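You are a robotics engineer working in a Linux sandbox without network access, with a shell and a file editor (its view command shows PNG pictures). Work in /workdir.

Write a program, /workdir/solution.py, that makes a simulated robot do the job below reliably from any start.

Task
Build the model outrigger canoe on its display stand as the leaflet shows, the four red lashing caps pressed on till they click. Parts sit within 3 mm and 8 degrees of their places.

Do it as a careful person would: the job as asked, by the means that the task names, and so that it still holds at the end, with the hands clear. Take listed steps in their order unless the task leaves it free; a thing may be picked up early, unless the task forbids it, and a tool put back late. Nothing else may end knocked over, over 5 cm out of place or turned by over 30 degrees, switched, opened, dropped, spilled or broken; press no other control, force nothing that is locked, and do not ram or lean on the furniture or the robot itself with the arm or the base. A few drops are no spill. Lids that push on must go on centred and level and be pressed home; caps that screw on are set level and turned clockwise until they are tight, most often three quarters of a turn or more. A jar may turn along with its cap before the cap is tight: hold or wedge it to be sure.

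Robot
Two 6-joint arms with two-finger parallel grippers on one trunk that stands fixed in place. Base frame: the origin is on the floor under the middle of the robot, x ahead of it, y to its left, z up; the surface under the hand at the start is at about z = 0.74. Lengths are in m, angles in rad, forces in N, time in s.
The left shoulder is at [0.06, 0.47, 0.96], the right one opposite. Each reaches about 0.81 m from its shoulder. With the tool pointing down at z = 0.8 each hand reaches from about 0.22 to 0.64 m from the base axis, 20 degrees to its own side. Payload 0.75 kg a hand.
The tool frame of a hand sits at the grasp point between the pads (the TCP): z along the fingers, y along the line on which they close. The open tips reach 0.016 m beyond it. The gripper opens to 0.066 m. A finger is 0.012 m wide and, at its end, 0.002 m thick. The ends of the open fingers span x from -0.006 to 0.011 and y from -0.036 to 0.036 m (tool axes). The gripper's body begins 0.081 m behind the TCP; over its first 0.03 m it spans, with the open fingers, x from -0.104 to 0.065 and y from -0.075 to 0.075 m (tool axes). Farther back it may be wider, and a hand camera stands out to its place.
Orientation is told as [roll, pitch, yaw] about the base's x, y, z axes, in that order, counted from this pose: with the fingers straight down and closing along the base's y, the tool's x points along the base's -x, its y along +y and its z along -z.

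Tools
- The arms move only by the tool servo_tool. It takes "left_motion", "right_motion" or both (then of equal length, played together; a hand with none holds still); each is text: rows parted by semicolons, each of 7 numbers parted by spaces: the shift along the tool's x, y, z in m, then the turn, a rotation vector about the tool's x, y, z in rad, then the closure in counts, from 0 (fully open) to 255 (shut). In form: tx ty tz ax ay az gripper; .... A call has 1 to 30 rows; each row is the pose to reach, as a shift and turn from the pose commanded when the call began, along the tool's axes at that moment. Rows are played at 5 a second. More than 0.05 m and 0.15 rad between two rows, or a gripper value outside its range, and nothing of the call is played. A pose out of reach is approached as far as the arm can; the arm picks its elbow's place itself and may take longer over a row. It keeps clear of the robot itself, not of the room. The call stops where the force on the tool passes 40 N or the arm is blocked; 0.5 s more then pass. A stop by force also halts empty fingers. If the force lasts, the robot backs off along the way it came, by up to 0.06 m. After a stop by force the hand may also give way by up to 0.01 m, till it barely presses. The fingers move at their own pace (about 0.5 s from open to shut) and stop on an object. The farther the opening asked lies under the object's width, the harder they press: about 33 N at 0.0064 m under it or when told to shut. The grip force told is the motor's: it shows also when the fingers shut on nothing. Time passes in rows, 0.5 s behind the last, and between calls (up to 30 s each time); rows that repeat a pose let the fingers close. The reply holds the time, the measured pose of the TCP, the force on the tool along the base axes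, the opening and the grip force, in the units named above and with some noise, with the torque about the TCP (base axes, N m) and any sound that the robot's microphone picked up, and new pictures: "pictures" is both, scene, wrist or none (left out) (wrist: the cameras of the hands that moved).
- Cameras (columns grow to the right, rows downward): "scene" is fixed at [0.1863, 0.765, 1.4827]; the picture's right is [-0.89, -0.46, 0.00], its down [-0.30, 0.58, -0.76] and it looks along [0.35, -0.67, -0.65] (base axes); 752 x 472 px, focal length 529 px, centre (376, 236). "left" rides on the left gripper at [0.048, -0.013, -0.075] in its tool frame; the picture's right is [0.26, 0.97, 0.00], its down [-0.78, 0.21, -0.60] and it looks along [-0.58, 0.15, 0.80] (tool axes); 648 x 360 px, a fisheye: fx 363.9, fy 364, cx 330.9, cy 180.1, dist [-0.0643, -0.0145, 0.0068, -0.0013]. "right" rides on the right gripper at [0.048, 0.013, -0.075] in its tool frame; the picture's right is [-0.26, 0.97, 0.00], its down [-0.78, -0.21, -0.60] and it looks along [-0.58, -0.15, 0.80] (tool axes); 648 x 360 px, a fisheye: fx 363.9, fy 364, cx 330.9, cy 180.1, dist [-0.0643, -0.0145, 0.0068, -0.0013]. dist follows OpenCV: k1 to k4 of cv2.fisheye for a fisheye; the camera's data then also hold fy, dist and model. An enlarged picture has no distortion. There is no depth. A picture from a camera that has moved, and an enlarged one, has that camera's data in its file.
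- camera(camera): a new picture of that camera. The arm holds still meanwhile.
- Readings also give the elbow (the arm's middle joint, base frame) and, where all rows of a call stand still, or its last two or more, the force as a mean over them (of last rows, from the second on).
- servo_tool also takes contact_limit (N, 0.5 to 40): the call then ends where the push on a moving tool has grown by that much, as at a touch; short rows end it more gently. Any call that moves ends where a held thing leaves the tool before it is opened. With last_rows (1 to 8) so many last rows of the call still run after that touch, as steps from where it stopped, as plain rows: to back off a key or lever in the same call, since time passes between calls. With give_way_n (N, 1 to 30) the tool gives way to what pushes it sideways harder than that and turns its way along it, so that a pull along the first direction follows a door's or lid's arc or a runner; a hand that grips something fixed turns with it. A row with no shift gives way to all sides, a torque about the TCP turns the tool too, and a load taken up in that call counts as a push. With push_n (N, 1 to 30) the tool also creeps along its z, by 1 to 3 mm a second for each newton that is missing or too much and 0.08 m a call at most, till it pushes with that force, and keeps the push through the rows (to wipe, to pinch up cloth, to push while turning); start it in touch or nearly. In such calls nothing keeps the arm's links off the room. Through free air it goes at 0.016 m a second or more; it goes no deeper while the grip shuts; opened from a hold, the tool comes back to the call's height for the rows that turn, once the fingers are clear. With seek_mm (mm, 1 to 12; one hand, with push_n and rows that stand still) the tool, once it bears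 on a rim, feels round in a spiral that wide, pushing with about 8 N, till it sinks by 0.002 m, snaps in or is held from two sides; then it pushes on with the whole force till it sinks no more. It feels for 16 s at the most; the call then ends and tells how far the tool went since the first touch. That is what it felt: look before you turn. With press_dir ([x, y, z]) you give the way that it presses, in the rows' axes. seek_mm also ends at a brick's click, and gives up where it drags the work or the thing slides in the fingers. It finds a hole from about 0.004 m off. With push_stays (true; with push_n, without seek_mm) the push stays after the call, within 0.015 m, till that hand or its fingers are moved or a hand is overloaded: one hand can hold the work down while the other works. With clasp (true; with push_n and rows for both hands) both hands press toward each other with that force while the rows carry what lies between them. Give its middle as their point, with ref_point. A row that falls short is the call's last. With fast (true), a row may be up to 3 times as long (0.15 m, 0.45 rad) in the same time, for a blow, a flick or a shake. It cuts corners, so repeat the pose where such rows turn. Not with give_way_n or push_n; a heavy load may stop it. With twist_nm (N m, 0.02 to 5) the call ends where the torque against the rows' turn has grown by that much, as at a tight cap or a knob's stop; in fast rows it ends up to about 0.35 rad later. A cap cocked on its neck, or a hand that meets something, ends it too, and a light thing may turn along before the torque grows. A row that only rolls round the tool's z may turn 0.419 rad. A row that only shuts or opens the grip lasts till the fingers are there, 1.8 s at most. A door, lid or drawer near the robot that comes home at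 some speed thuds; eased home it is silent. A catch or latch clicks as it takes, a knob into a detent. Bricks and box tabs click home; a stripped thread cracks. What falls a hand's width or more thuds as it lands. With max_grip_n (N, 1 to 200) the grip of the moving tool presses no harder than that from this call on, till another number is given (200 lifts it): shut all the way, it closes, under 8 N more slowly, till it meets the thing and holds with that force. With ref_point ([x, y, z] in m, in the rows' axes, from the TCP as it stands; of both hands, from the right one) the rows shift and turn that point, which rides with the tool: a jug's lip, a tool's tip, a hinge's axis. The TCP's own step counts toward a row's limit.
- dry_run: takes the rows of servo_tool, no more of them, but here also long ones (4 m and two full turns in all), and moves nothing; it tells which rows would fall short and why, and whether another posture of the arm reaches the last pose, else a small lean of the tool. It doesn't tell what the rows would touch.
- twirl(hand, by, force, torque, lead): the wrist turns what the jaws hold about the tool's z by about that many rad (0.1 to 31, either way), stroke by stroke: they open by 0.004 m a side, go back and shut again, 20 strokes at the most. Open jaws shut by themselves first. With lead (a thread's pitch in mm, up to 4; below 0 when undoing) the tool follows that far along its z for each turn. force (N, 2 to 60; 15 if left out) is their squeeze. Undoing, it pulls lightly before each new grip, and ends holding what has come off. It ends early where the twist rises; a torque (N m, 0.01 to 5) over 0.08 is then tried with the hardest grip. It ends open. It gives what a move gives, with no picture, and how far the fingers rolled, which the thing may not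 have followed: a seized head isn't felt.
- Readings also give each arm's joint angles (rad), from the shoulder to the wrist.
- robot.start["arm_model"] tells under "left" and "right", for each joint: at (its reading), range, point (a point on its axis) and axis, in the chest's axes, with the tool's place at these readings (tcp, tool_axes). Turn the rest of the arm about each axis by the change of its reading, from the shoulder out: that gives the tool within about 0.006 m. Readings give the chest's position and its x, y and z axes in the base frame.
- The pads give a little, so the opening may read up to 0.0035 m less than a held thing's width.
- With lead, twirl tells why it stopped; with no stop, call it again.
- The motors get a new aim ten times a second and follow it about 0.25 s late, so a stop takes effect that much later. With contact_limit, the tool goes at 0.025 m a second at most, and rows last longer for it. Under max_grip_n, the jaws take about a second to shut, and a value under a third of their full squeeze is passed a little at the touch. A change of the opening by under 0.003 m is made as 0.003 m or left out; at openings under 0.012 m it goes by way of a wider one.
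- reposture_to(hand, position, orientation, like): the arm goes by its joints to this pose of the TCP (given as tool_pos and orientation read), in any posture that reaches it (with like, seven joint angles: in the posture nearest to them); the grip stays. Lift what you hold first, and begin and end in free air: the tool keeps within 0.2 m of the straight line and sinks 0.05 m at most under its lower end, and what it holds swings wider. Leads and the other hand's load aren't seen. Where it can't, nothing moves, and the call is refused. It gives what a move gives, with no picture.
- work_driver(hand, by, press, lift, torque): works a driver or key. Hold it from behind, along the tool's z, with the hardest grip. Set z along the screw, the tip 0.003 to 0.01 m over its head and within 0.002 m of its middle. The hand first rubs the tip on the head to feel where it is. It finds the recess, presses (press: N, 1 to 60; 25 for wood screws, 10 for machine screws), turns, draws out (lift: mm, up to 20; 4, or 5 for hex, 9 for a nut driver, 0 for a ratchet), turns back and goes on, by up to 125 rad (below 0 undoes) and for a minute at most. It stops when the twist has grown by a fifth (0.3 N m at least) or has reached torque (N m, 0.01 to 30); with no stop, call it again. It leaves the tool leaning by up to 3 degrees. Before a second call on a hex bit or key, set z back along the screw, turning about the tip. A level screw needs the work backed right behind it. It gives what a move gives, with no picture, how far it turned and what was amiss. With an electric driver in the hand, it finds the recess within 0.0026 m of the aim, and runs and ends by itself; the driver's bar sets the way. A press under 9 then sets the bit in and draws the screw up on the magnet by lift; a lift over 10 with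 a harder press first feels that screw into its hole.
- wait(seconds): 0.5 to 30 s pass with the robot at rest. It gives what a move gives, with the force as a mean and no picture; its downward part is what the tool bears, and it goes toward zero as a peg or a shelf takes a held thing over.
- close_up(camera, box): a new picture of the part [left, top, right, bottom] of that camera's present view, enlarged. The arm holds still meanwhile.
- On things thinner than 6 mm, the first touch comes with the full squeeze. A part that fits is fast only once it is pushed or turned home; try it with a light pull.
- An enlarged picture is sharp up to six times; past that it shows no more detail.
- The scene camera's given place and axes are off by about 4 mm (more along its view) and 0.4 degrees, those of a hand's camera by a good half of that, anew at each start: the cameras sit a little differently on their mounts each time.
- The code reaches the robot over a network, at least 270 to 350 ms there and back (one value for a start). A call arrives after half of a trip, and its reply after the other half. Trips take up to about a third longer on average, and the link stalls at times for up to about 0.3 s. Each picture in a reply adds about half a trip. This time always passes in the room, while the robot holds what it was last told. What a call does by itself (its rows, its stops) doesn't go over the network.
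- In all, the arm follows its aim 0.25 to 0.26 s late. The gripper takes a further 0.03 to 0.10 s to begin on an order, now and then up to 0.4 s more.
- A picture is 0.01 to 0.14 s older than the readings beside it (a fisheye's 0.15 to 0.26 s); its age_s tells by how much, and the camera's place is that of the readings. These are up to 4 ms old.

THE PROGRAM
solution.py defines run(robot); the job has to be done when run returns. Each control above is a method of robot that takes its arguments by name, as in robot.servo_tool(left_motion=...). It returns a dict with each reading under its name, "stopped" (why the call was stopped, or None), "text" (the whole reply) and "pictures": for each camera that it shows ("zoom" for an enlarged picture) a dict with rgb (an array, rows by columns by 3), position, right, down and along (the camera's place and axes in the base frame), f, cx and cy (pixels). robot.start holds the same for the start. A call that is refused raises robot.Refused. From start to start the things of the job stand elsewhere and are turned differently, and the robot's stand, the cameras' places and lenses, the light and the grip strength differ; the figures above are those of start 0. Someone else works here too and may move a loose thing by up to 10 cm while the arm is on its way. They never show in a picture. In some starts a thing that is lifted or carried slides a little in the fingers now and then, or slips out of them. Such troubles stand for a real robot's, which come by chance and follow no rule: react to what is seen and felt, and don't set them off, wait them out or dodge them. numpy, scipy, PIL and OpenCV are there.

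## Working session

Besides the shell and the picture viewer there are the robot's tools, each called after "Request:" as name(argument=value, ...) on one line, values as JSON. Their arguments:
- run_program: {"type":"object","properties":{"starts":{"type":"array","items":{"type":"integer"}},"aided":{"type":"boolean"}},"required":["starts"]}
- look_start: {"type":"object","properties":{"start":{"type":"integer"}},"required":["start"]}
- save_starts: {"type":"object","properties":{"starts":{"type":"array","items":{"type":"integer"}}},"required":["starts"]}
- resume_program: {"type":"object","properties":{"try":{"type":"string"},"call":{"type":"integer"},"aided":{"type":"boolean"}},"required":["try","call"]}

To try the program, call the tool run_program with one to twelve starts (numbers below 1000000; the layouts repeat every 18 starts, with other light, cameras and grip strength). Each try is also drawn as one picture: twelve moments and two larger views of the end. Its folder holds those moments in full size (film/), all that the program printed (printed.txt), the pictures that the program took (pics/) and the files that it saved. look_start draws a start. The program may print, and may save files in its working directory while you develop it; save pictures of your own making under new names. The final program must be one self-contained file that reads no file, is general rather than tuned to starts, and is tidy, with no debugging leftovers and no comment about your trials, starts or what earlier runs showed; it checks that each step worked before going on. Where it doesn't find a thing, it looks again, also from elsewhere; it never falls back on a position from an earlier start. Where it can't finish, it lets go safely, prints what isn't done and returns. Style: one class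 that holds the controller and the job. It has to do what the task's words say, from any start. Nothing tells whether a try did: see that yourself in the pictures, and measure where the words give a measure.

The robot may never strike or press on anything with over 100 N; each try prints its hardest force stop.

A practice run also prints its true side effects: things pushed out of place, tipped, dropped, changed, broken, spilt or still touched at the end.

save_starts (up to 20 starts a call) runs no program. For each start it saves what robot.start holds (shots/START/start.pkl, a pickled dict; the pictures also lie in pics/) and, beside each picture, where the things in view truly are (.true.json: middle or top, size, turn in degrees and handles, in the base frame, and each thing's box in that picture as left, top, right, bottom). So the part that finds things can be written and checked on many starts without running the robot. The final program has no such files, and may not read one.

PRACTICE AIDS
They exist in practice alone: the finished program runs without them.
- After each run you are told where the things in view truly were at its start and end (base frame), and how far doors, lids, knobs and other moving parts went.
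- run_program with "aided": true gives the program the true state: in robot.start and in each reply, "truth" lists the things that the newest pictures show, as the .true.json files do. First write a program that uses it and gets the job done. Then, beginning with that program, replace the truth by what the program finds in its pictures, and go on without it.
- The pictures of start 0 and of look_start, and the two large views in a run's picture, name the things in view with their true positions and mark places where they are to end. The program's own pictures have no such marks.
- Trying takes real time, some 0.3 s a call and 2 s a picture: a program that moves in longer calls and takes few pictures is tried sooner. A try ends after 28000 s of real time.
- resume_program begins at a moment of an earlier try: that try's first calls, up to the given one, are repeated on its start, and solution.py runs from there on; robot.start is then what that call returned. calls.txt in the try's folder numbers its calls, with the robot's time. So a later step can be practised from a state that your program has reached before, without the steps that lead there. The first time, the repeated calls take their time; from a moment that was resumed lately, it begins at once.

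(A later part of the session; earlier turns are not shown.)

```bash
cd /workdir && ls -la . src dev && wc -l src/*.py dev/*.py
```

```text
.:
total 44
drwxr-xr-x  9 agent agent 4096 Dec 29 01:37 .
drwxr-xr-x 22 root  root  4096 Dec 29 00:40 ..
drwxr-xr-x  4 agent agent 4096 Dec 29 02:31 dev
drwxr-xr-x  2 agent agent 4096 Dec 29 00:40 pics
drwxr-xr-x 21 agent agent 4096 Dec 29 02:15 runs
drwxr-xr-x 20 agent agent 4096 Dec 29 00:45 shots
-rw-r--r--  1 agent agent   67 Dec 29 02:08 solution.py
drwxr-xr-x  3 agent agent 4096 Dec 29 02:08 src
drwxr-xr-x  3 agent agent 4096 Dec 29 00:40 start0
drwxr-xr-x  2 agent agent 4096 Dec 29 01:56 v

dev:
total 81396
drwxr-xr-x 4 agent agent     4096 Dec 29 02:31 .
drwxr-xr-x 9 agent agent     4096 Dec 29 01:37 ..
drwxr-xr-x 2 agent agent     4096 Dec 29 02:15 __pycache__
-rw-r--r-- 1 agent agent     2038 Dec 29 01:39 aid.py
-rw-r--r-- 1 agent agent 83250287 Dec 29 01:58 b.pkl
-rw-r--r-- 1 agent agent     2272 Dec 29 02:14 devkit.py
-rw-r--r-- 1 agent agent     1116 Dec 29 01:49 draw.py
-rw-r--r-- 1 agent agent     5500 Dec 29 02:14 exp1.py
-rw-r--r-- 1 agent agent     1401 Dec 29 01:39 mock.py
drwxr-xr-x 2 agent agent     4096 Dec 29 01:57 old
-rw-r--r-- 1 agent agent     5420 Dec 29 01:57 param.py
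-rw-r--r-- 1 agent agent     1492 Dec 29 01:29 plot.py
-rw-r--r-- 1 agent agent     5708 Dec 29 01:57 shapes0.py
-rw-r--r-- 1 agent agent      727 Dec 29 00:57 sheet.py
-rw-r--r-- 1 agent agent     2826 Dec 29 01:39 survey.py
-rw-r--r-- 1 agent agent     1908 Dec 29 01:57 t1.py
-rw-r--r-- 1 agent agent     2030 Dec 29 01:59 t2.py
-rw-r--r-- 1 agent agent     1048 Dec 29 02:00 t3.py
-rw-r--r-- 1 agent agent      479 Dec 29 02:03 t4.py
-rw-r--r-- 1 agent agent      555 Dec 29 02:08 t5.py
-rw-r--r-- 1 agent agent      827 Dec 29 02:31 t6.py
-rw-r--r-- 1 agent agent     1864 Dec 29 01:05 tools.py

src:
total 104
drwxr-xr-x 3 agent agent  4096 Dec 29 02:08 .
drwxr-xr-x 9 agent agent  4096 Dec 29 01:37 ..
drwxr-xr-x 2 agent agent  4096 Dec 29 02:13 __pycache__
-rw-r--r-- 1 agent agent  2744 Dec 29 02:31 body.py
-rw-r--r-- 1 agent agent 21689 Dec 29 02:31 core.py
-rw-r--r-- 1 agent agent  4699 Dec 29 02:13 forms.py
-rw-r--r-- 1 agent agent  4699 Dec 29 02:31 geo.py
-rw-r--r-- 1 agent agent 19371 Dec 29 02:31 hands.py
-rw-r--r-- 1 agent agent  6412 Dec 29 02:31 kit.py
-rw-r--r-- 1 agent agent  5696 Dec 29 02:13 shapes.py
-rw-r--r-- 1 agent agent  8644 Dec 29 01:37 sight.py
    61 src/body.py
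   393 src/core.py
    97 src/forms.py
   142 src/geo.py
   322 src/hands.py
   108 src/kit.py
   131 src/shapes.py
   166 src/sight.py
    36 dev/aid.py
    35 dev/devkit.py
    16 dev/draw.py
    72 dev/exp1.py
    21 dev/mock.py
    80 dev/param.py
    19 dev/plot.py
   131 dev/shapes0.py
    12 dev/sheet.py
    41 dev/survey.py
    31 dev/t1.py
    28 dev/t2.py
    12 dev/t3.py
    10 dev/t4.py
    14 dev/t5.py
    12 dev/t6.py
    23 dev/tools.py
  2013 total
```

```bash
cd /workdir && cat src/geo.py src/forms.py src/shapes.py
```

```text
import itertools
import math
from types import SimpleNamespace as Record

import cv2
import numpy as np
from scipy.spatial import ConvexHull, cKDTree
from scipy.spatial.transform import Rotation

# ------------------------------------------------------------------ geometry

MM = 1e-3
X, Y, Z = np.eye(3)
DOWN = np.diag([-1.0, 1.0, -1.0])
TABLE = 0.74
norm = np.linalg.norm


def unit(v):
    return v / np.maximum(norm(v, axis=-1, keepdims=True), 1e-12)


def rotation(vector):
    return cv2.Rodrigues(np.asarray(vector, float))[0]


def swing(a, b):
    """The least rotation that turns the direction a into b."""
    axis = np.cross(a, b)
    return rotation(unit(axis if norm(axis) > 1e-9 else np.cross(a, X if abs(a[0]) < 0.9 else Y)) * math.atan2(norm(axis), a @ b))


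def frame(R=np.eye(3), p=(0, 0, 0)):
    T = np.eye(4)
    T[:3, :3], T[:3, 3] = R, p
    return T


def placed(x=0, y=0, z=0, yaw=0):
    """A frame at a place given in mm, turned about the vertical."""
    return frame(rotation(Z * yaw), np.array([x, y, z]) * MM)


def inverse(T):
    return frame(T[:3, :3].T, -T[:3, :3].T @ T[:3, 3])


def apply(T, points):
    return points @ T[:3, :3].T + T[:3, 3]


def shifted(T, shift):
    T = T.copy()
    T[..., :3, 3] += shift
    return T


def twist(d):
    """The frame for six numbers: a shift and a rotation vector."""
    return frame(rotation(d[3:]), d[:3])


def untwist(T):
    return np.concatenate([T[:3, 3], Rotation.from_matrix(T[:3, :3]).as_rotvec()])


def adjoint(T):
    """Carries a twist from the frame T into its parent frame."""
    (x, y, z), A = T[:3, 3], np.zeros((6, 6))
    A[:3, :3] = A[3:, 3:] = T[:3, :3]
    A[:3, 3:] = np.array([[0, -z, y], [z, 0, -x], [-y, x, 0]]) @ T[:3, :3]
    return A


def between(A, B, share):
    d = untwist(inverse(A) @ B)
    return A @ twist(d * share)


def angle(A, B):
    """The angle by which the frames A and B are turned against each other."""
    return math.acos(min(1, max(-1, ((A[:3, :3] * B[:3, :3]).sum() - 1) / 2)))


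def heading(T):
    return math.atan2(T[1, 0], T[0, 0])


def spread(shift, turn):
    """The covariance of a twist from its standard deviations (mm, rad)."""
    return np.diag(np.r_[np.broadcast_to(shift, 3) * MM, np.broadcast_to(turn, 3)] ** 2)


# ------------------------------------------------------------------ the arms

HANDS = ("left", "right")
OTHER = {"left": "right", "right": "left"}
SIDE = {"left": 1, "right": -1}
SHOULDER = {hand: np.array([0.06, 0.47 * SIDE[hand], 0.96]) for hand in HANDS}
UPPER_ARM, FOREARM, HAND = np.array([0.06, 0, 0.3]), 0.3, 0.2
JOINT_RANGE = np.array([[-2.0, -1.7, 0.35, -2.9, 0.22, -2.98], [2.0, 1.19, 3.0, 2.9, 2.16, 2.98]])


def links(hand, q):
    """The frames of the six joints, and last that of the tool."""
    s = -SIDE[hand]
    steps = ((Z * s, SHOULDER[hand]), (Y, 0 * Z), (Y, UPPER_ARM), (Z * s, Z * FOREARM), (Y, 0 * Z), (Z * s, 0 * Z))
    frames = [np.eye(4)]
    for (axis, offset), turn in zip(steps, q):
        frames.append(frames[-1] @ frame(rotation(axis * turn), offset))
    return np.array(frames[1:] + [frames[-1] @ frame(p=Z * HAND)])


def tool_at(hand, q):
    return links(hand, q)[-1]


def jacobian(hand, q):
    """The tool's twist, in its own frame, per turn of each joint."""
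    *joints, tool = links(hand, q)
    back, s = inverse(tool), -SIDE[hand]
    return np.array([adjoint(back @ T)[:, k] * sign for T, k, sign in zip(joints, (5, 4, 4, 5, 4, 5), (s, 1, 1, s, 1, s))]).T


def joints_for(hand, T):
    """The joint angles, elbow up, that put the tool at T (one pose or many) or stretch the arm toward it."""
    x, y, z = np.moveaxis(T[..., :3, 3] - T[..., :3, 2] * HAND - SHOULDER[hand], -1, 0)
    upper, out, s = norm(UPPER_ARM), np.hypot(x, y), -SIDE[hand]
    far = np.minimum(np.hypot(out, z) + 1e-9, upper + FOREARM - 1e-6)
    yaw, slope = np.arctan2(y, x), np.arctan2(out, z)
    lift = slope - np.arccos(np.minimum((upper**2 + far**2 - FOREARM**2) / (2 * upper * far), 1)) - math.atan2(UPPER_ARM[0], UPPER_ARM[2])
    pitch = slope + np.arccos(np.maximum((FOREARM**2 + far**2 - upper**2) / (2 * FOREARM * far), -1))
    rx, ry, rz = np.moveaxis(T[..., :3, :3], (-2, -1), (0, 1))
    rx, ry = np.cos(yaw) * rx + np.sin(yaw) * ry, np.cos(yaw) * ry - np.sin(yaw) * rx
    rx, rz = np.cos(pitch) * rx - np.sin(pitch) * rz, np.sin(pitch) * rx + np.cos(pitch) * rz
    bend = np.arccos(np.clip(rz[2], -1, 1))
    return np.stack([s * yaw, lift, pitch - lift, s * np.arctan2(ry[2], rx[2]), bend, s * np.arctan2(rz[1], -rz[0])], -1)


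def leeway(q):
    """How far the nearest joint is from the end of its usable range."""
    return np.minimum(q - JOINT_RANGE[0], JOINT_RANGE[1] - q).min(-1)
from geo import *

# ------------------------------------------------------------------ shapes (given in mm)

FACES = 26


def loft(rings, tone=None, lumps=None):
    """A piece through rings of corners: its edges (two ends, two face normals) and its convex lumps."""
    V = np.array(rings, float) * MM
    W = np.roll(V, -1, 1)
    ends = np.cross(V, W).sum(1)[:, None] + 0 * V
    N = unit(np.concatenate([-ends[:1], np.cross(W[1:] - V[:-1], V[1:] - W[:-1]), ends[-1:]]))
    N = N * np.sign((ends[0, 0] + ends[-1, 0]) @ (V[-1].mean(0) - V[0].mean(0)))
    around = np.stack([V, W, N[:-1], N[1:]], 2).reshape(-1, 4, 3)
    along = np.stack([V[:-1], V[1:], N[1:-1], np.roll(N[1:-1], 1, 1)], 2).reshape(-1, 4, 3)
    lumps = [V[:, corners] for corners in lumps] if lumps else [V[i:i + 2] for i in range(len(V) - 1)]
    return Record(edges=np.concatenate([around, along]), lumps=[lump.reshape(-1, 3) for lump in lumps], tone=tone)


def oblong(x0, x1, y0, y1, z):
    return [(x0, y0, z), (x1, y0, z), (x1, y1, z), (x0, y1, z)]


def circle(x, y, z, radius, count=24):
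    turn = np.arange(count) * 2 * np.pi / count
    return np.c_[x + radius * np.cos(turn), y + radius * np.sin(turn), np.full(count, z)]


def box(x0, x1, y0, y1, z0, z1, tone=None):
    return loft([oblong(x0, x1, y0, y1, z0), oblong(x0, x1, y0, y1, z1)], tone)


def lathe(x, y, profile, tone=None):
    return loft([circle(x, y, z, radius) for radius, z in profile], tone)


def peg(x, radius, foot, top, tone=None):
    return lathe(x, 0, [(radius, foot), (radius, top - 2.2), (radius - 1, top)], tone)


def slab(outline, half, tone=None, lumps=None):
    return loft([[(x, y, z) for x, z in outline] for y in (-half, half)], tone, lumps)


def boat(stations, section, deck, tone):
    """A body with a flat deck, alike at both ends, from stations (x, half width, keel height)."""
    section = [*section, *[(-a, b) for a, b in section[::-1]]]
    return loft([[(end * x, w * a, keel + (deck - keel) * b) for a, b in section]
                 for end in (-1, 1) for x, w, keel in stations[::end]], tone)


def mark(points, normal=Z, closed=True):
    """A line on a surface, such as the rim of a hole."""
    P = np.array(points, float) * MM
    N = np.broadcast_to(normal, P.shape)
    edges = np.stack([P, np.roll(P, -1, 0), N, 0 * N], 1)
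    return Record(edges=edges if closed else edges[:-1], lumps=[], tone=None)


def dots(centres, radius, half):
    """Round inlays on both faces of a slab."""
    return [mark(circle(x, z, side * half, radius, 12)[:, [0, 2, 1]], side * Y) for x, z in centres for side in (-1, 1)]


def largest_faces(hull):
    a, b, c = hull.points[hull.simplices.T]
    _, first, face = np.unique(hull.equations[:, :3].round(2) + 0.0, axis=0, return_index=True, return_inverse=True)
    return hull.equations[first[np.argsort(-np.bincount(face.ravel(), norm(np.cross(b - a, c - a), axis=1)))[:FACES]]]


def shape(*pieces, cuts=()):
    """Joins pieces to a shape; edges within the boxes in cuts are left out."""
    edges = np.concatenate([piece.edges for piece in pieces])
    lumps = [lump for piece in pieces for lump in piece.lumps]
    tones = [piece.tone for piece in pieces for _ in piece.lumps]
    planes, skin = np.tile([0, 0, 0, -1.0], (len(lumps), FACES, 1)), []
    for i, lump in enumerate(lumps):
        hull = ConvexHull(lump)
        faces = largest_faces(hull)
        planes[i, :len(faces)] = faces
        for corners, plane in zip(lump[hull.simplices], hull.equations):
            n = int(norm(corners - np.roll(corners, 1, 0), axis=1).max() / (4 * MM)) + 1
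            u, v = np.triu_indices(n + 1)
            points = np.c_[u, v - u, n - v] / n @ corners
            skin.append(np.c_[points, np.tile([*plane[:3], i], (len(points), 1))])
    skin = np.concatenate(skin)
    skin = skin[np.unique((skin[:, :3] / (4 * MM)).round(), axis=0, return_index=True)[1]]
    centres = np.array([(lump.min(0) + lump.max(0)) / 2 for lump in lumps])
    corners = np.concatenate(lumps)
    centre, hull = (corners.min(0) + corners.max(0)) / 2, ConvexHull(corners)
    bounds = np.r_[np.c_[np.eye(3), -corners.max(0)], np.c_[-np.eye(3), corners.min(0)]]
    return Record(edges=edges, sharp=(edges[:, 2] * edges[:, 3]).sum(1) < 0.8, cuts=np.reshape(cuts, (-1, 3, 2)) * MM,
                  planes=planes, centres=centres, radii=np.array([norm(p - c, axis=1).max() for p, c in zip(lumps, centres)]),
                  skin=skin[:, :3], normals=skin[:, 3:6], tones=np.array(tones, object)[skin[:, 6].astype(int)],
                  hull=np.r_[largest_faces(hull), bounds], corners=corners[hull.vertices],
                  centre=centre, radius=norm(corners - centre, axis=1).max())
from forms import *


def stand_shape():
    board, thick = 12, 3.5
    pieces = [box(-150, 150, -175 / 2, 175 / 2, 0, board, "blue")]
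    for s in (-1, 1):
        for x, y, outer, low, high, bed, top in ((60, 55, 28.2, 20.5, 24.0, 24.8, 34.0), (50, -61, 18.5, 10.1, 16.4, 25.5, 34.7)):
            x0, x1 = s * x - thick, s * x + thick
            pieces.append(box(x0, x1, y - outer, y + outer, board, bed, "dark"))
            pieces += [loft([oblong(x0, x1, y + k * low, y + k * outer, bed), oblong(x0, x1, y + k * high, y + k * outer, top)], "dark") for k in (-1, 1)]
        x, y, radius, top = s * 128.3, -5.3, 9.3, 30.3
        pieces += [lathe(x, y, [(radius, board), (radius, top)]), mark(circle(x, y, top, 4.0))]
    return shape(*pieces)


def hull_shape():
    deck, beam, well, notch = 39.4, 23.4, (68.7, 14.3), 7.2
    stations = [(70, beam, 0), (110, 21.8, 0), (140, 19.4, 1.1), (165, 16.2, 4.8), (185, 13.0, 14.7), (205, 7.3, 25.5)]
    pieces = [boat(stations, [(0.64, 0), (0.89, 0.29), (1, 1)], deck, "rust"), mark(oblong(-well[0], well[0], -well[1], well[1], deck))]
    for (x, a, b), s in itertools.product(((128, 4.5, 4.5), (178, 7.1, 3.6)), (-1, 1)):
        pieces.append(mark(oblong(s * x - a, s * x + a, -b, b, deck)))
    pieces += [peg(x, 3.0, deck, 59, "pale") for x in (-85, 85)]
    for x, j, k in itertools.product((-46, 0, 46), (-1, 1), (-1, 1)):
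        pieces.append(mark([(x + j * notch, k * well[1], deck), (x + j * notch, k * beam, deck)], closed=False))
    return shape(*pieces, cuts=[(x - 7, x + 7, -30, 30, 38, 42) for x in (-46, 0, 46)])


def float_shape():
    deck, post, top = 17.6, 5.7, 38.7
    stations = [(90, 10.3, 0), (115, 9.5, -0.3), (135, 6.8, 4.9), (150, 2.5, 11.2)]
    pieces = [boat(stations, [(0.55, 0), (0.88, 0.22), (1, 0.65), (0.72, 1)], deck, "pale")]
    for x in (-85, 85):
        pieces += [lathe(x, 0, [(post, deck), (post, top)], "dark"), peg(x, 3.0, top, 59, "pale")]
    return shape(*pieces)


def seat_shape():
    half, length, key, step, top = 7.0, 25.9, 14.1, 8.9, 21.3
    return shape(box(-half, half, -length, length, step, top, "pale"), box(-half, half, -key, key, 0, step, "pale"))


def boom_shape():
    half, length, top, hole = 7.1, 74.8, 8.8, 3.3
    return shape(box(-half, half, -length, length, 0, top, "orange"), peg(0, 2.7, top, 19),
                 *[mark(circle(0, y, top, hole)) for y in (-58, 58)])


def cap_shape():
    radius = 7.8
    return shape(lathe(0, 0, [(radius, 0), (radius, 16)], "red"))


def platform_shape():
    length, half, top, hole = 97.9, 23.0, 8.0, 3.0
    return shape(box(-length, length, -half, half, 0, top, "yellow"), *[peg(x, 2.6, top, 19) for x in (-36, 36)],
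                 *[mark(circle(x, 0, top, hole)) for x in (-85, 85)])


def tiki_shape():
    return shape(lathe(0, 0, [(10.5, 0), (9.7, 13.8), (10.7, 18.3), (8.1, 24.0), (10.8, 28.5), (10.8, 41.6), (8.0, 47.3)], "dark"))


def drum_shape():
    radius, band, top = 12.4, 26, 29.4
    return shape(lathe(0, 0, [(12.2, 0), (9.8, 6.2), (11.8, 11.6), (radius, band)]), lathe(0, 0, [(radius, band), (radius, top)], "white"))


def tenon():
    length, half = 7.3, 3.1
    return box(-length, length, -half, half, -15.2, 0, "dark")


def prow_shape():
    half = 5.8
    outline = [(-13.7, 0), (11.7, 0), (11.8, 5.7), (-11.6, 14.6), (-40.2, 20.9), (-52.4, 30.4), (-58.0, 25.7), (-64.5, 21.5), (-54.8, 15.0), (-34.2, 6.9)]
    return shape(slab(outline, half, "dark", [[0, 1, 2, 3, 9], [3, 4, 8, 9], [4, 5, 6, 8], [6, 7, 8]]), tenon(), *dots([(-53.0, 23.3)], 2.4, half))


def stern_shape():
    half = 5.9
    outline = [(-12.1, 0), (12.3, 0), (26.5, 20.2), (32.6, 50.6), (34.4, 76.6), (19.3, 76.6), (16.1, 50.6), (7.1, 26.7), (-13.2, 8.2)]
    return shape(slab(outline, half, "dark", [[0, 1, 2, 7, 8], [2, 3, 6, 7], [3, 4, 5, 6]]), tenon(),
                 *dots([(16.9, 26.4), (24.5, 47.6), (27.1, 66.8)], 3.5, half))


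def paddle_shape():
    radius, blade = 3.2, [(3.8, 62.0), (10.8, 80.5), (9.9, 97.5), (4.2, 108.2)]
    outline = [*blade, (0, 110), *[(-x, z) for x, z in blade[::-1]]]
    return shape(lathe(0, 0, [(radius, 0), (radius, 68)], "orange"), slab(outline, 2.1, "orange"))


def sail_shape(mast, cloth, tone):
    post = loft([oblong(-w, w, -w, w, z) for w, z in mast], "dark")
    return shape(post, slab(cloth, 1, tone, [[0, 1, 2, 8, 9, 10], [2, 3, 5, 6, 7, 8], [3, 4, 5]]))


def large_sail_shape():
    cloth = [(4, 55.2), (3, 228.8), (24.5, 210.7), (49.1, 224.0), (69.4, 265.0), (88.9, 209.4), (88.0, 161.2), (80.0, 120.4), (58.3, 81.3), (38.8, 64.2), (20.3, 58.3)]
    return sail_shape([(4, 0), (4.1, 60), (2.4, 235.4)], cloth, "beige")


def small_sail_shape():
    cloth = [(4, 53.9), (3, 166.1), (18.5, 148.0), (36.1, 161.0), (52.0, 205.0), (63.4, 170.1), (64.2, 139.8), (60.8, 106.8), (48.6, 79.9), (27.6, 63.7), (14.9, 57.3)]
    return sail_shape([(4, 0), (3.8, 60), (1.9, 173.0)], cloth, "red")


def rack_shape(length, half, top):
    return shape(box(-length, length, -half, half, 0, top, "pale"))


def paddle_rack_shape():
    return rack_shape(60.3, 15.0, 20.7)


def post_rack_shape():
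    return rack_shape(95.4, 16.0, 18.5)


def sail_rack_shape():
    return rack_shape(85.5, 18.2, 18.1)


def rail_shape():
    half, length, cross, top = 4.7, 61.2, 30.4, 4.4
    return shape(box(-half, half, -length, length, 0, top, "pale"), *[box(-cross, cross, y - half, y + half, 0, top, "pale") for y in (-length, length)])


def finger_shape(side):
    rings = [(-1.5, 8.7, 0.01, 1.5, 16), (-22.0, 23.5, 5.5, 20.0, -40), (-31, 31, 7, 27, -62)]
    return shape(loft([oblong(x0, x1, side * y0, side * y1, z) for x0, x1, y0, y1, z in rings]), cuts=[(-99, 99, -99, 99, -99, -12)])
```

```bash
cd /workdir && cat src/sight.py src/body.py src/kit.py
```

```text
from shapes import *

# ------------------------------------------------------------------ edges in pictures

DIRECTIONS = 12
CHANNELS = np.array([[0.35, 0.45, 0.2], [1.5, -1.5, 0], [0.55, 0.55, -1.1]], np.float32)


def camera_frame(picture):
    u, _, v = np.linalg.svd(np.array([picture["right"], picture["down"], picture["along"]]).T)
    return frame(u @ v, picture["position"])


def make_view(picture):
    """A pinhole picture as log brightness and two log colour ratios."""
    rgb = np.asarray(picture["rgb"])
    image = np.log(cv2.GaussianBlur(rgb.astype(np.float32), (0, 0), 0.8) + 14) @ CHANNELS.T
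    image[..., 1:] = cv2.GaussianBlur(image[..., 1:], (0, 0), 0.8)
    return Record(rgb=rgb, image=image, f=picture["f"], centre=np.array([picture["cx"], picture["cy"]]) - 0.5,
                  size=np.array(rgb.shape[1::-1]), distances=None)


def project(view, points):
    return points[..., :2] / np.maximum(points[..., 2:], 1e-3) * view.f + view.centre


def inside(view, points):
    pixels = project(view, points)
    return (points[..., 2] > 0.03) & (pixels > 4).all(-1) & (pixels < view.size - 5).all(-1)


def hidden(form, T, points, grow):
    """Which camera-frame points the shape at T hides, with its faces moved out by grow."""
    back = inverse(T)
    eye, rays = back[:3, 3], points @ T[:3, :3]
    lengths = norm(rays, axis=1)
    rays = rays / lengths[:, None]
    centres, radii = form.centres - eye, form.radii + max(grow, 0)
    at = rays @ centres.T
    ray, lump = np.nonzero(((centres**2).sum(1) - at**2 < radii**2) & (at - radii < lengths[:, None]) & (at + radii > 0))
    hit = np.zeros(len(points), bool)
    if len(ray):
        planes = form.planes[lump]
        slope = np.einsum("npk,nk->np", planes[..., :3], rays[ray])
        cross = (grow - planes[..., :3] @ eye - planes[..., 3]) / np.where(slope == 0, 1e-12, slope)
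        enter, leave = np.where(slope < 0, cross, 0).max(1), np.where(slope >= 0, cross, np.inf).min(1)
        hit[ray[enter < np.minimum(leave, lengths[ray] - 0.3 * MM)]] = True
    return hit


def unhidden(points, keep, covers):
    for form, T, grow in covers:
        if len(keep):
            keep = keep[~hidden(form, T, points[keep], grow)]
    return keep


def thinned(items, count):
    return items if len(items) <= count else items[np.linspace(0, len(items) - 1, count).astype(int)]


def outline(view, form, T, covers=(), count=300):
    """Points on those edges of the shape at T (camera frame) that the view should show."""
    E = form.edges
    to_eye = unit(inverse(T)[:3, 3] - (E[:, 0] + E[:, 1]) / 2)
    one, two = (E[:, 2] * to_eye).sum(1), (E[:, 3] * to_eye).sum(1)
    rim = ((one > 0) != (two > 0)) & (E[:, 3].any(1) | (one > 0.2))
    edge = np.nonzero(rim | (one > 0.05) & (two > 0.05) & form.sharp)[0]
    a, b = apply(T, E[edge, 0]), apply(T, E[edge, 1])
    lengths = norm(np.cross(b - a, unit(a + b)), axis=1) * view.f / np.maximum((a + b)[:, 2] / 2, 0.04)
    run = np.r_[0, np.cumsum(lengths)]
    at = np.arange(2, run[-1], 4)
    k = np.searchsorted(run, at) - 1
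    edge, share = edge[k], (at - run[k]) / lengths[k]
    local = E[edge, 0] + share[:, None] * (E[edge, 1] - E[edge, 0])
    points = apply(T, local)
    shown = inside(view, points)
    for cut in form.cuts:
        shown &= ~((local > cut[:, 0]) & (local < cut[:, 1])).all(1)
    keep = thinned(unhidden(points, thinned(np.nonzero(shown)[0], 2 * count), [(form, T, -0.2 * MM), *covers]), count)
    edge, points = edge[keep], points[keep]
    ways = unit(E[edge, 1] - E[edge, 0])
    pixels = project(view, points)
    along = unit(project(view, points + 1e-4 * ways @ T[:3, :3].T) - pixels)
    return Record(edge=edge, share=share[keep], local=local[keep], ways=ways, points=points, pixels=pixels, normals=along[:, ::-1] * [-1, 1])


def pixel_motion(view, points):
    """The motion in pixels of camera-frame points per twist of them in that frame."""
    x, y, z = points.T
    gain = view.f / z
    per_shift = np.stack([np.c_[gain, 0 * z, -gain * x / z], np.c_[0 * z, gain, -gain * y / z]], 1)
    return np.concatenate([per_shift, np.cross(points[:, None], per_shift)], 2)


def edge_distances(view):
    """For each direction, every pixel's distance to the nearest edge of that direction."""
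    if view.distances is None:
        smooth = cv2.GaussianBlur(view.image, (0, 0), 0.9)
        gx, gy = (cv2.Sobel(smooth, cv2.CV_32F, *order, scale=1 / 8) for order in ((1, 0), (0, 1)))
        a, b, c = (gx * gx).sum(2), (gx * gy).sum(2), (gy * gy).sum(2)
        turn, size = np.arctan2(2 * b, a - c) / 2, 8000 * np.sqrt((a + c + np.hypot(a - c, 2 * b)) / 2)
        low = max(100, 3.2 * np.median(size[::4, ::4]))
        edges = cv2.Canny(*[np.clip(size * f(turn), -32000, 32000).astype(np.int16) for f in (np.cos, np.sin)], low, 1.7 * low, L2gradient=True) > 0
        aligned = [np.abs((turn * DIRECTIONS / np.pi - i + DIRECTIONS / 2) % DIRECTIONS - DIRECTIONS / 2) < 1.1 for i in range(DIRECTIONS)]
        view.distances = np.stack([np.minimum(cv2.distanceTransform((~(edges & m)).astype(np.uint8), cv2.DIST_L2, 3), 250) for m in aligned])
    return view.distances


def closeness(view, pixels, normals, tolerance):
    """From 1 where a point lies on an edge of its direction down to 0 at the tolerance."""
    direction = np.round(np.arctan2(normals[..., 1], normals[..., 0]) * DIRECTIONS / np.pi).astype(int) % DIRECTIONS
    at = np.round(pixels).astype(int)
    held = np.clip(at, 0, view.size - 1)
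    near = 1 - (edge_distances(view)[direction, held[..., 1], held[..., 0]] / tolerance) ** 2
    return np.where((at == held).all(-1), np.maximum(near, 0), 0.15)


def hunt(view, pixels, normals, motion, covariance, budget=8000):
    """Searches, from coarse to fine, for the change that lays pixels + motion @ change on edges."""
    some = thinned(np.arange(len(pixels)), 160)
    pixels, normals, motion = pixels[some], normals[some], motion[some]
    variance, axes = np.linalg.eigh(covariance)
    basis = axes * np.sqrt(np.maximum(variance, 0))
    across = np.einsum("ni,nij->nj", normals, motion) @ basis
    variance, axes = np.linalg.eigh(across.T @ across / len(pixels))
    basis, reach = basis @ axes[:, :-9:-1], np.sqrt(np.maximum(variance[:-9:-1], 1e-9))
    if reach[0] < 1.2:
        return np.zeros(len(basis))
    moves, step = (motion @ basis).astype(np.float32), 2.0
    while np.prod(2 * np.floor(3 * reach / step + 0.3) + 1) > budget:
        step *= 1.1
    grid = np.meshgrid(*[np.arange(-n, n + 1) * step / r for r, n in zip(reach, np.floor(3 * reach / step + 0.3))])
    tries = np.stack(grid, -1).reshape(-1, len(reach))
    tries, random = tries[(tries**2).sum(1) < 14], np.random.default_rng(0)
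    while True:
        moved = pixels + (moves @ tries.T.astype(np.float32)).transpose(2, 0, 1)
        score = closeness(view, moved, normals, 1.5 * step + 1).mean(1) - 0.005 * (tries**2).sum(1)
        if step < 1.6:
            return basis @ tries[score.argmax()]
        best, rest = [], tries[np.argsort(-score)[:400]]
        while len(rest) and len(best) < 24:
            best.append(rest[0])
            rest = rest[norm((rest - rest[0]) * reach, axis=1) > 0.8 * step]
        scatter = random.normal(size=(len(best), 60, len(reach))) * np.minimum(0.45 * step / reach, 0.6)
        tries, step = np.concatenate([best, (np.array(best)[:, None] + scatter).reshape(-1, len(reach))]), step * 0.65


def crossings(view, pixels, normals, reach):
    """The offsets and strengths of the edges that cross each point's normal."""
    steps = np.arange(-reach - 2, reach + 3, dtype=np.float32)
    lines = [cv2.remap(view.image, ((pixels + a * normals[:, ::-1] * [1, -1])[:, None] + steps[:, None] * normals[:, None]).astype(np.float32),
                       None, cv2.INTER_LINEAR, borderMode=cv2.BORDER_REPLICATE) for a in (-3, -1.5, 0, 1.5, 3)]
    mean = sum(lines) / len(lines)
    slope, sideways = norm(mean[:, 2:] - mean[:, :-2], axis=2) / 2, norm(lines[3] - lines[1], axis=2)[:, 2:-2] / 3
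    a, b, c = slope[:, :-2], slope[:, 1:-1], slope[:, 2:]
    peak = (b >= a) & (b > c)
    offsets = steps[2:-2] + np.where(peak, (a - c) / np.minimum(2 * (a - 2 * b + c), -1e-9), 0)
    return offsets, peak * np.clip((b - 0.008) / 0.05, 0, 1) * np.clip(1.6 - 2 * sideways / (b + 1e-6), 0, 1)


def nearest_crossing(offsets, strengths, expected, width):
    """For each point the likeliest of its crossings, and how far to trust it."""
    odds = strengths * np.exp(-0.5 * ((offsets - expected[:, None]) / width) ** 2)
    best = np.arange(len(odds)), odds.argmax(1)
    return offsets[best], odds[best] / (odds.sum(1) + 0.15)
from sight import *

# ------------------------------------------------------------------ the gripper

FINGERS = {side: finger_shape(side) for side in (-1, 1)}
PAD = np.array([3.5, 0, 11]) * MM
WIDEST = 0.066
CLOSURES = ([0, 0.0099, 0.019, 0.035, 0.05, WIDEST], [255, 220, 180, 120, 60, 0])
WOBBLE = np.array([1.5, 2, 2, 3, 3, 3]) * 1e-3
# Friction leaves each joint this far from its aim (rad), after turning backward and forward.
LAG = np.array([[3, 50, 13, 3.5, 5, 3], [-3, 3, 3, -3, -6, -2.5]]) * 1e-3


def gripper_body(hand):
    """The rail, wrist, motor and camera."""
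    y = -13 * SIDE[hand]
    return [box(-23, 23, -79, 79, -109, -74), box(-37, 32, -34, 34, -225, -100), box(-110, -37, -26, 26, -149, -97), box(23, 69, y - 15, y + 15, -99, -72)]


JAWS = [*[loft([oblong(-2, 9, 0, s * 2, 16), oblong(-32, 32, s * 5, s * 28, -62)]) for s in (-1, 1)],
        *[box(-32, 32, s * 5, s * 28, -80, -62) for s in (-1, 1)]]
BODY = {hand: shape(*gripper_body(hand)) for hand in HANDS}
GRIPPER = {hand: shape(*JAWS, *gripper_body(hand)) for hand in HANDS}
GRIPPER_SIDES = np.array([-1, 1, -1, 1, 0, 0, 0, 0])
GRIPPER_SLACK = np.array([0, 0, 2, 2, 4, 4, 4, 3]) * MM
LIMBS = {1: shape(box(-30, 85, -55, 55, -30, 325)), 2: shape(box(-28, 28, -42, 42, -25, 300))}


def gripper_gap(hand, points, opening):
    """The least gap between the gripper and points in the tool's frame."""
    near = points[(np.abs(points - [-0.02, 0, -0.1]) < [0.125, 0.115, 0.155]).all(1)]
    if not len(near):
        return 0.03
    planes = GRIPPER[hand].planes[:, :6]
    reach = planes[..., 3] - planes[..., 1] * GRIPPER_SIDES[:, None] * opening / 2 - GRIPPER_SLACK[:, None]
    return (planes[..., :3].reshape(-1, 3) @ near.T + reach.reshape(-1, 1)).reshape(-1, 6, len(near)).max(1).min()


def gripper_points(hand, opening, step=1):
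    """Points on the gripper's surface, in the tool's frame."""
    return np.concatenate([BODY[hand].skin[::6 * step**2], *[form.skin[::step] + Y * side * opening / 2 for side, form in FINGERS.items()]])


def tip_height(T, opening):
    """How high the lowest corner of the fingertips is."""
    x, y, z, height = np.moveaxis(T[..., 2, :], -1, 0)
    return height + z * 0.016 + np.minimum(x * -0.002, x * 0.009) - np.abs(y) * (opening / 2 + 0.002)


def body_height(hand, T):
    return (T[..., 2, :3] @ BODY[hand].corners.T).min(-1) + T[..., 2, 3]


def spread_for(width):
    """The opening with which the fingers go around something of this width."""
    return np.minimum(WIDEST, width + 13 * MM)


def raised(T, width):
    """A grasp's pose, moved up a little where the fingertips would touch the table."""
    return shifted(T, np.clip(TABLE + 1.5 * MM - tip_height(T, spread_for(width)), 0, 5 * MM)[..., None] * Z)
from body import *

# ------------------------------------------------------------------ the kit


def site(point, closing, up, width, most=120, turns=1):
    """The grasps at a point of a part: the pads close along closing, and the tool leans from -up about that line."""
    grasps = []
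    for lean, flip, turn in itertools.product(np.radians(np.arange(-most, most + 1, 12)), (1, -1), range(turns)):
        spin = rotation(up * np.pi * turn / turns)
        y, z = spin @ unit(np.array(closing)) * flip, spin @ rotation(unit(np.array(closing)) * lean) @ -up
        R = np.c_[np.cross(y, z), y, z]
        grasps.append(Record(T=frame(R, np.array(point) * MM - R @ PAD), point=np.array(point) * MM, width=width * MM))
    return grasps


def edgewise(point, closing, width):
    """The grasps on the edges of a flat part, which are the only ones while it lies on a face."""
    return [grasp for side in (-1, 1) for grasp in site(point, closing, side * Y, width, 48)]


def rests(form, weight_at, turns):
    """The poses in which a shape stays put on a table, with its weight over the origin; the steadiest first."""
    faces, found = ConvexHull(form.corners).equations, []
    for face in faces:
        down, height = face[:3], -face[:3] @ weight_at - face[3]
        R = swing(down, -Z)
        ring = weight_at + down * (height - 0.15 * MM) + circle(0, 0, 0, 1, 8) @ R * np.arange(0.5, 12)[:, None, None] * MM
        margin = ((ring @ faces[:, :3].T + faces[:, 3]).max((1, 2)) < 0).sum() * MM
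        if margin > 0.06 * height:
            found.append((margin / height, down, frame(R, Z * height - R @ weight_at)))
    kept = []
    for _, down, T in sorted(found, key=lambda rest: -rest[0]):
        if all(max(turn[:3, :3] @ down @ -other[2, :3] for turn in turns) < 0.97 for other in kept):
            kept.append(T)
    return kept


def kind(form, turns, weight_at, *sites):
    """A kind of part: its shape, the turns about z that leave it alike, its centre of mass, its grasps and its rests."""
    grasps = [grasp for grasps in sites for grasp in grasps
              if min(gripper_gap(hand, apply(inverse(grasp.T), form.skin), grasp.width + 6 * MM) for hand in HANDS) > 0]
    turns, weight_at = np.array([placed(yaw=2 * np.pi * i / turns) for i in range(turns)]), np.array(weight_at) * MM
    return Record(form=form, turns=turns, weight_at=weight_at, grasps=grasps, rests=rests(form, weight_at, turns), gaps={},
                  tools=np.array([turns @ grasp.T for grasp in grasps]), widths=np.array([[grasp.width] for grasp in grasps]))


def sail_sites(heights):
    return [site((0, 0, z), Y, Z, 8 if z < 100 else 6) for z in heights] + [edgewise((0, 0, 42), X, 8)]


KINDS = {
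    "stand": kind(stand_shape(), 1, (0, 0, 7), *[site((s * x, y, 24), Y, Z, width, 48) for s in (-1, 1) for x, y, width in ((50, -61, 37), (60, 55, 56.4))]),
    "float": kind(float_shape(), 2, (0, 0, 11), *[site((x, 0, 9), Y, Z, 20.6, 72) for x in (0, 24)]),
    "hull": kind(hull_shape(), 2, (0, 0, 20), *[site((x, 0, 25), Y, Z, 45.5, 60) for x in (0, 23)]),
    "seat": kind(seat_shape(), 2, (0, 0, 12), *[site((0, y, 14), X, Z, 14, 180) for y in (0, 17)], site((0, 0, 16.5), Y, Z, 51.8, 180)),
    "boom": kind(boom_shape(), 2, (0, 0, 4.5), *[site((0, y, 6), X, Z, 14.2, 180) for y in (0, 28)]),
    "cap": kind(cap_shape(), 24, (0, 0, 8), site((0, 0, 10), Y, Z, 15.6, 180)),
    "platform": kind(platform_shape(), 2, (0, 0, 4), *[site((x, 0, 6), Y, Z, 46, 72) for x in (0, 20, 60)]),
    "tiki": kind(tiki_shape(), 1, (0, 0, 24), site((0, 0, 35), Y, Z, 21.6, 96, 8), site((0, 0, 9), Y, Z, 20.2, 120, 2)),
    "drum": kind(drum_shape(), 24, (0, 0, 16), site((0, 0, 19), Y, Z, 24.4, 180)),
    "prow": kind(prow_shape(), 1, (-20, 0, 9), *[site((x, 0, z), Y, Z, 11.6) for x, z in ((-6, 8), (-28, 12), (-52, 22))],
                 edgewise((-24, 0, 10.5), (0.27, 0, 0.96), 13.5), edgewise((-42, 0, 16), (0.45, 0, 0.89), 11.5)),
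    "stern": kind(stern_shape(), 1, (15, 0, 26), *[site((x, 0, z), Y, Z, 11.6) for x, z in ((8, 14), (20, 36), (26, 62))],
                  edgewise((21, 0, 38), (0.96, 0, -0.27), 17)),
    "paddle": kind(paddle_shape(), 2, (0, 0, 70), site((0, 0, 88), Y, Z, 4.2), site((0, 0, 50), Y, Z, 6.4), edgewise((0, 0, 50), X, 6.4)),
    "large_sail": kind(large_sail_shape(), 1, (25, 0, 130), *sail_sites((80, 130, 200))),
    "small_sail": kind(small_sail_shape(), 1, (17, 0, 100), *sail_sites((75, 105, 140))),
    "paddle_rack": kind(paddle_rack_shape(), 2, (0, 0, 0)),
    "post_rack": kind(post_rack_shape(), 2, (0, 0, 0)),
    "sail_rack": kind(sail_rack_shape(), 2, (0, 0, 0)),
    "rail": kind(rail_shape(), 2, (0, 0, 0)),
}


def leaflet():
    """The steps in the leaflet's order.

    Each has a part's place on the stand (mm), how deep the part goes in, and its joints: the step that holds it there
    and the point of the part that first engages.
    """
    steps = []

    def step(name, place, depth, *joints):
        steps.append(Record(kind=name, T=placed(*place), depth=depth * MM, thing=None, done=False,
                            hosts=[host for host, _ in joints], points=np.array([point for _, point in joints]) * MM))
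        return steps[-1]

    keel, foot = 22, (0, 0, 0)
    deck = keel + 40
    stand = step("stand", (0, 0, 0), 0)
    outrigger = step("float", (0, -61, keel), 12, (stand, (-50, 0, 0)), (stand, (50, 0, 0)))
    hull = step("hull", (0, 55, keel), 12, (stand, (-60, 0, 0)), (stand, (60, 0, 0)))
    for x in (46, 0, -46):
        step("seat", (x, 55, deck - 13.2), 13.2, (hull, foot))
    booms = [step("boom", (x, -3, deck), 19, (hull, (0, 58, 0)), (outrigger, (0, -58, 0))) for x in (85, -85)]
    for host, x in itertools.product((hull, outrigger), (85, -85)):
        step("cap", (x, host.T[1, 3] / MM, deck + 8.8), 10.2, (host, foot))
    platform = step("platform", (0, -3, deck + 8.8), 10.2, (booms[0], (85, 0, 0)), (booms[1], (-85, 0, 0)))
    step("tiki", (-36, -3, deck + 16.8), 11, (platform, foot))
    step("drum", (36, -3, deck + 16.8), 11, (platform, foot))
    step("prow", (-178, 55, deck), 15.2, (hull, (0, 0, -15.2)))
    step("stern", (178, 55, deck), 15.2, (hull, (0, 0, -15.2)))
    for x in (128.3, -128.3):
        step("paddle", (x, -5.3, 12), 18.3, (stand, foot))
    step("large_sail", (-128, 55, deck - 20), 20, (hull, foot))
    step("small_sail", (128, 55, deck - 20), 20, (hull, foot))
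    return steps
```

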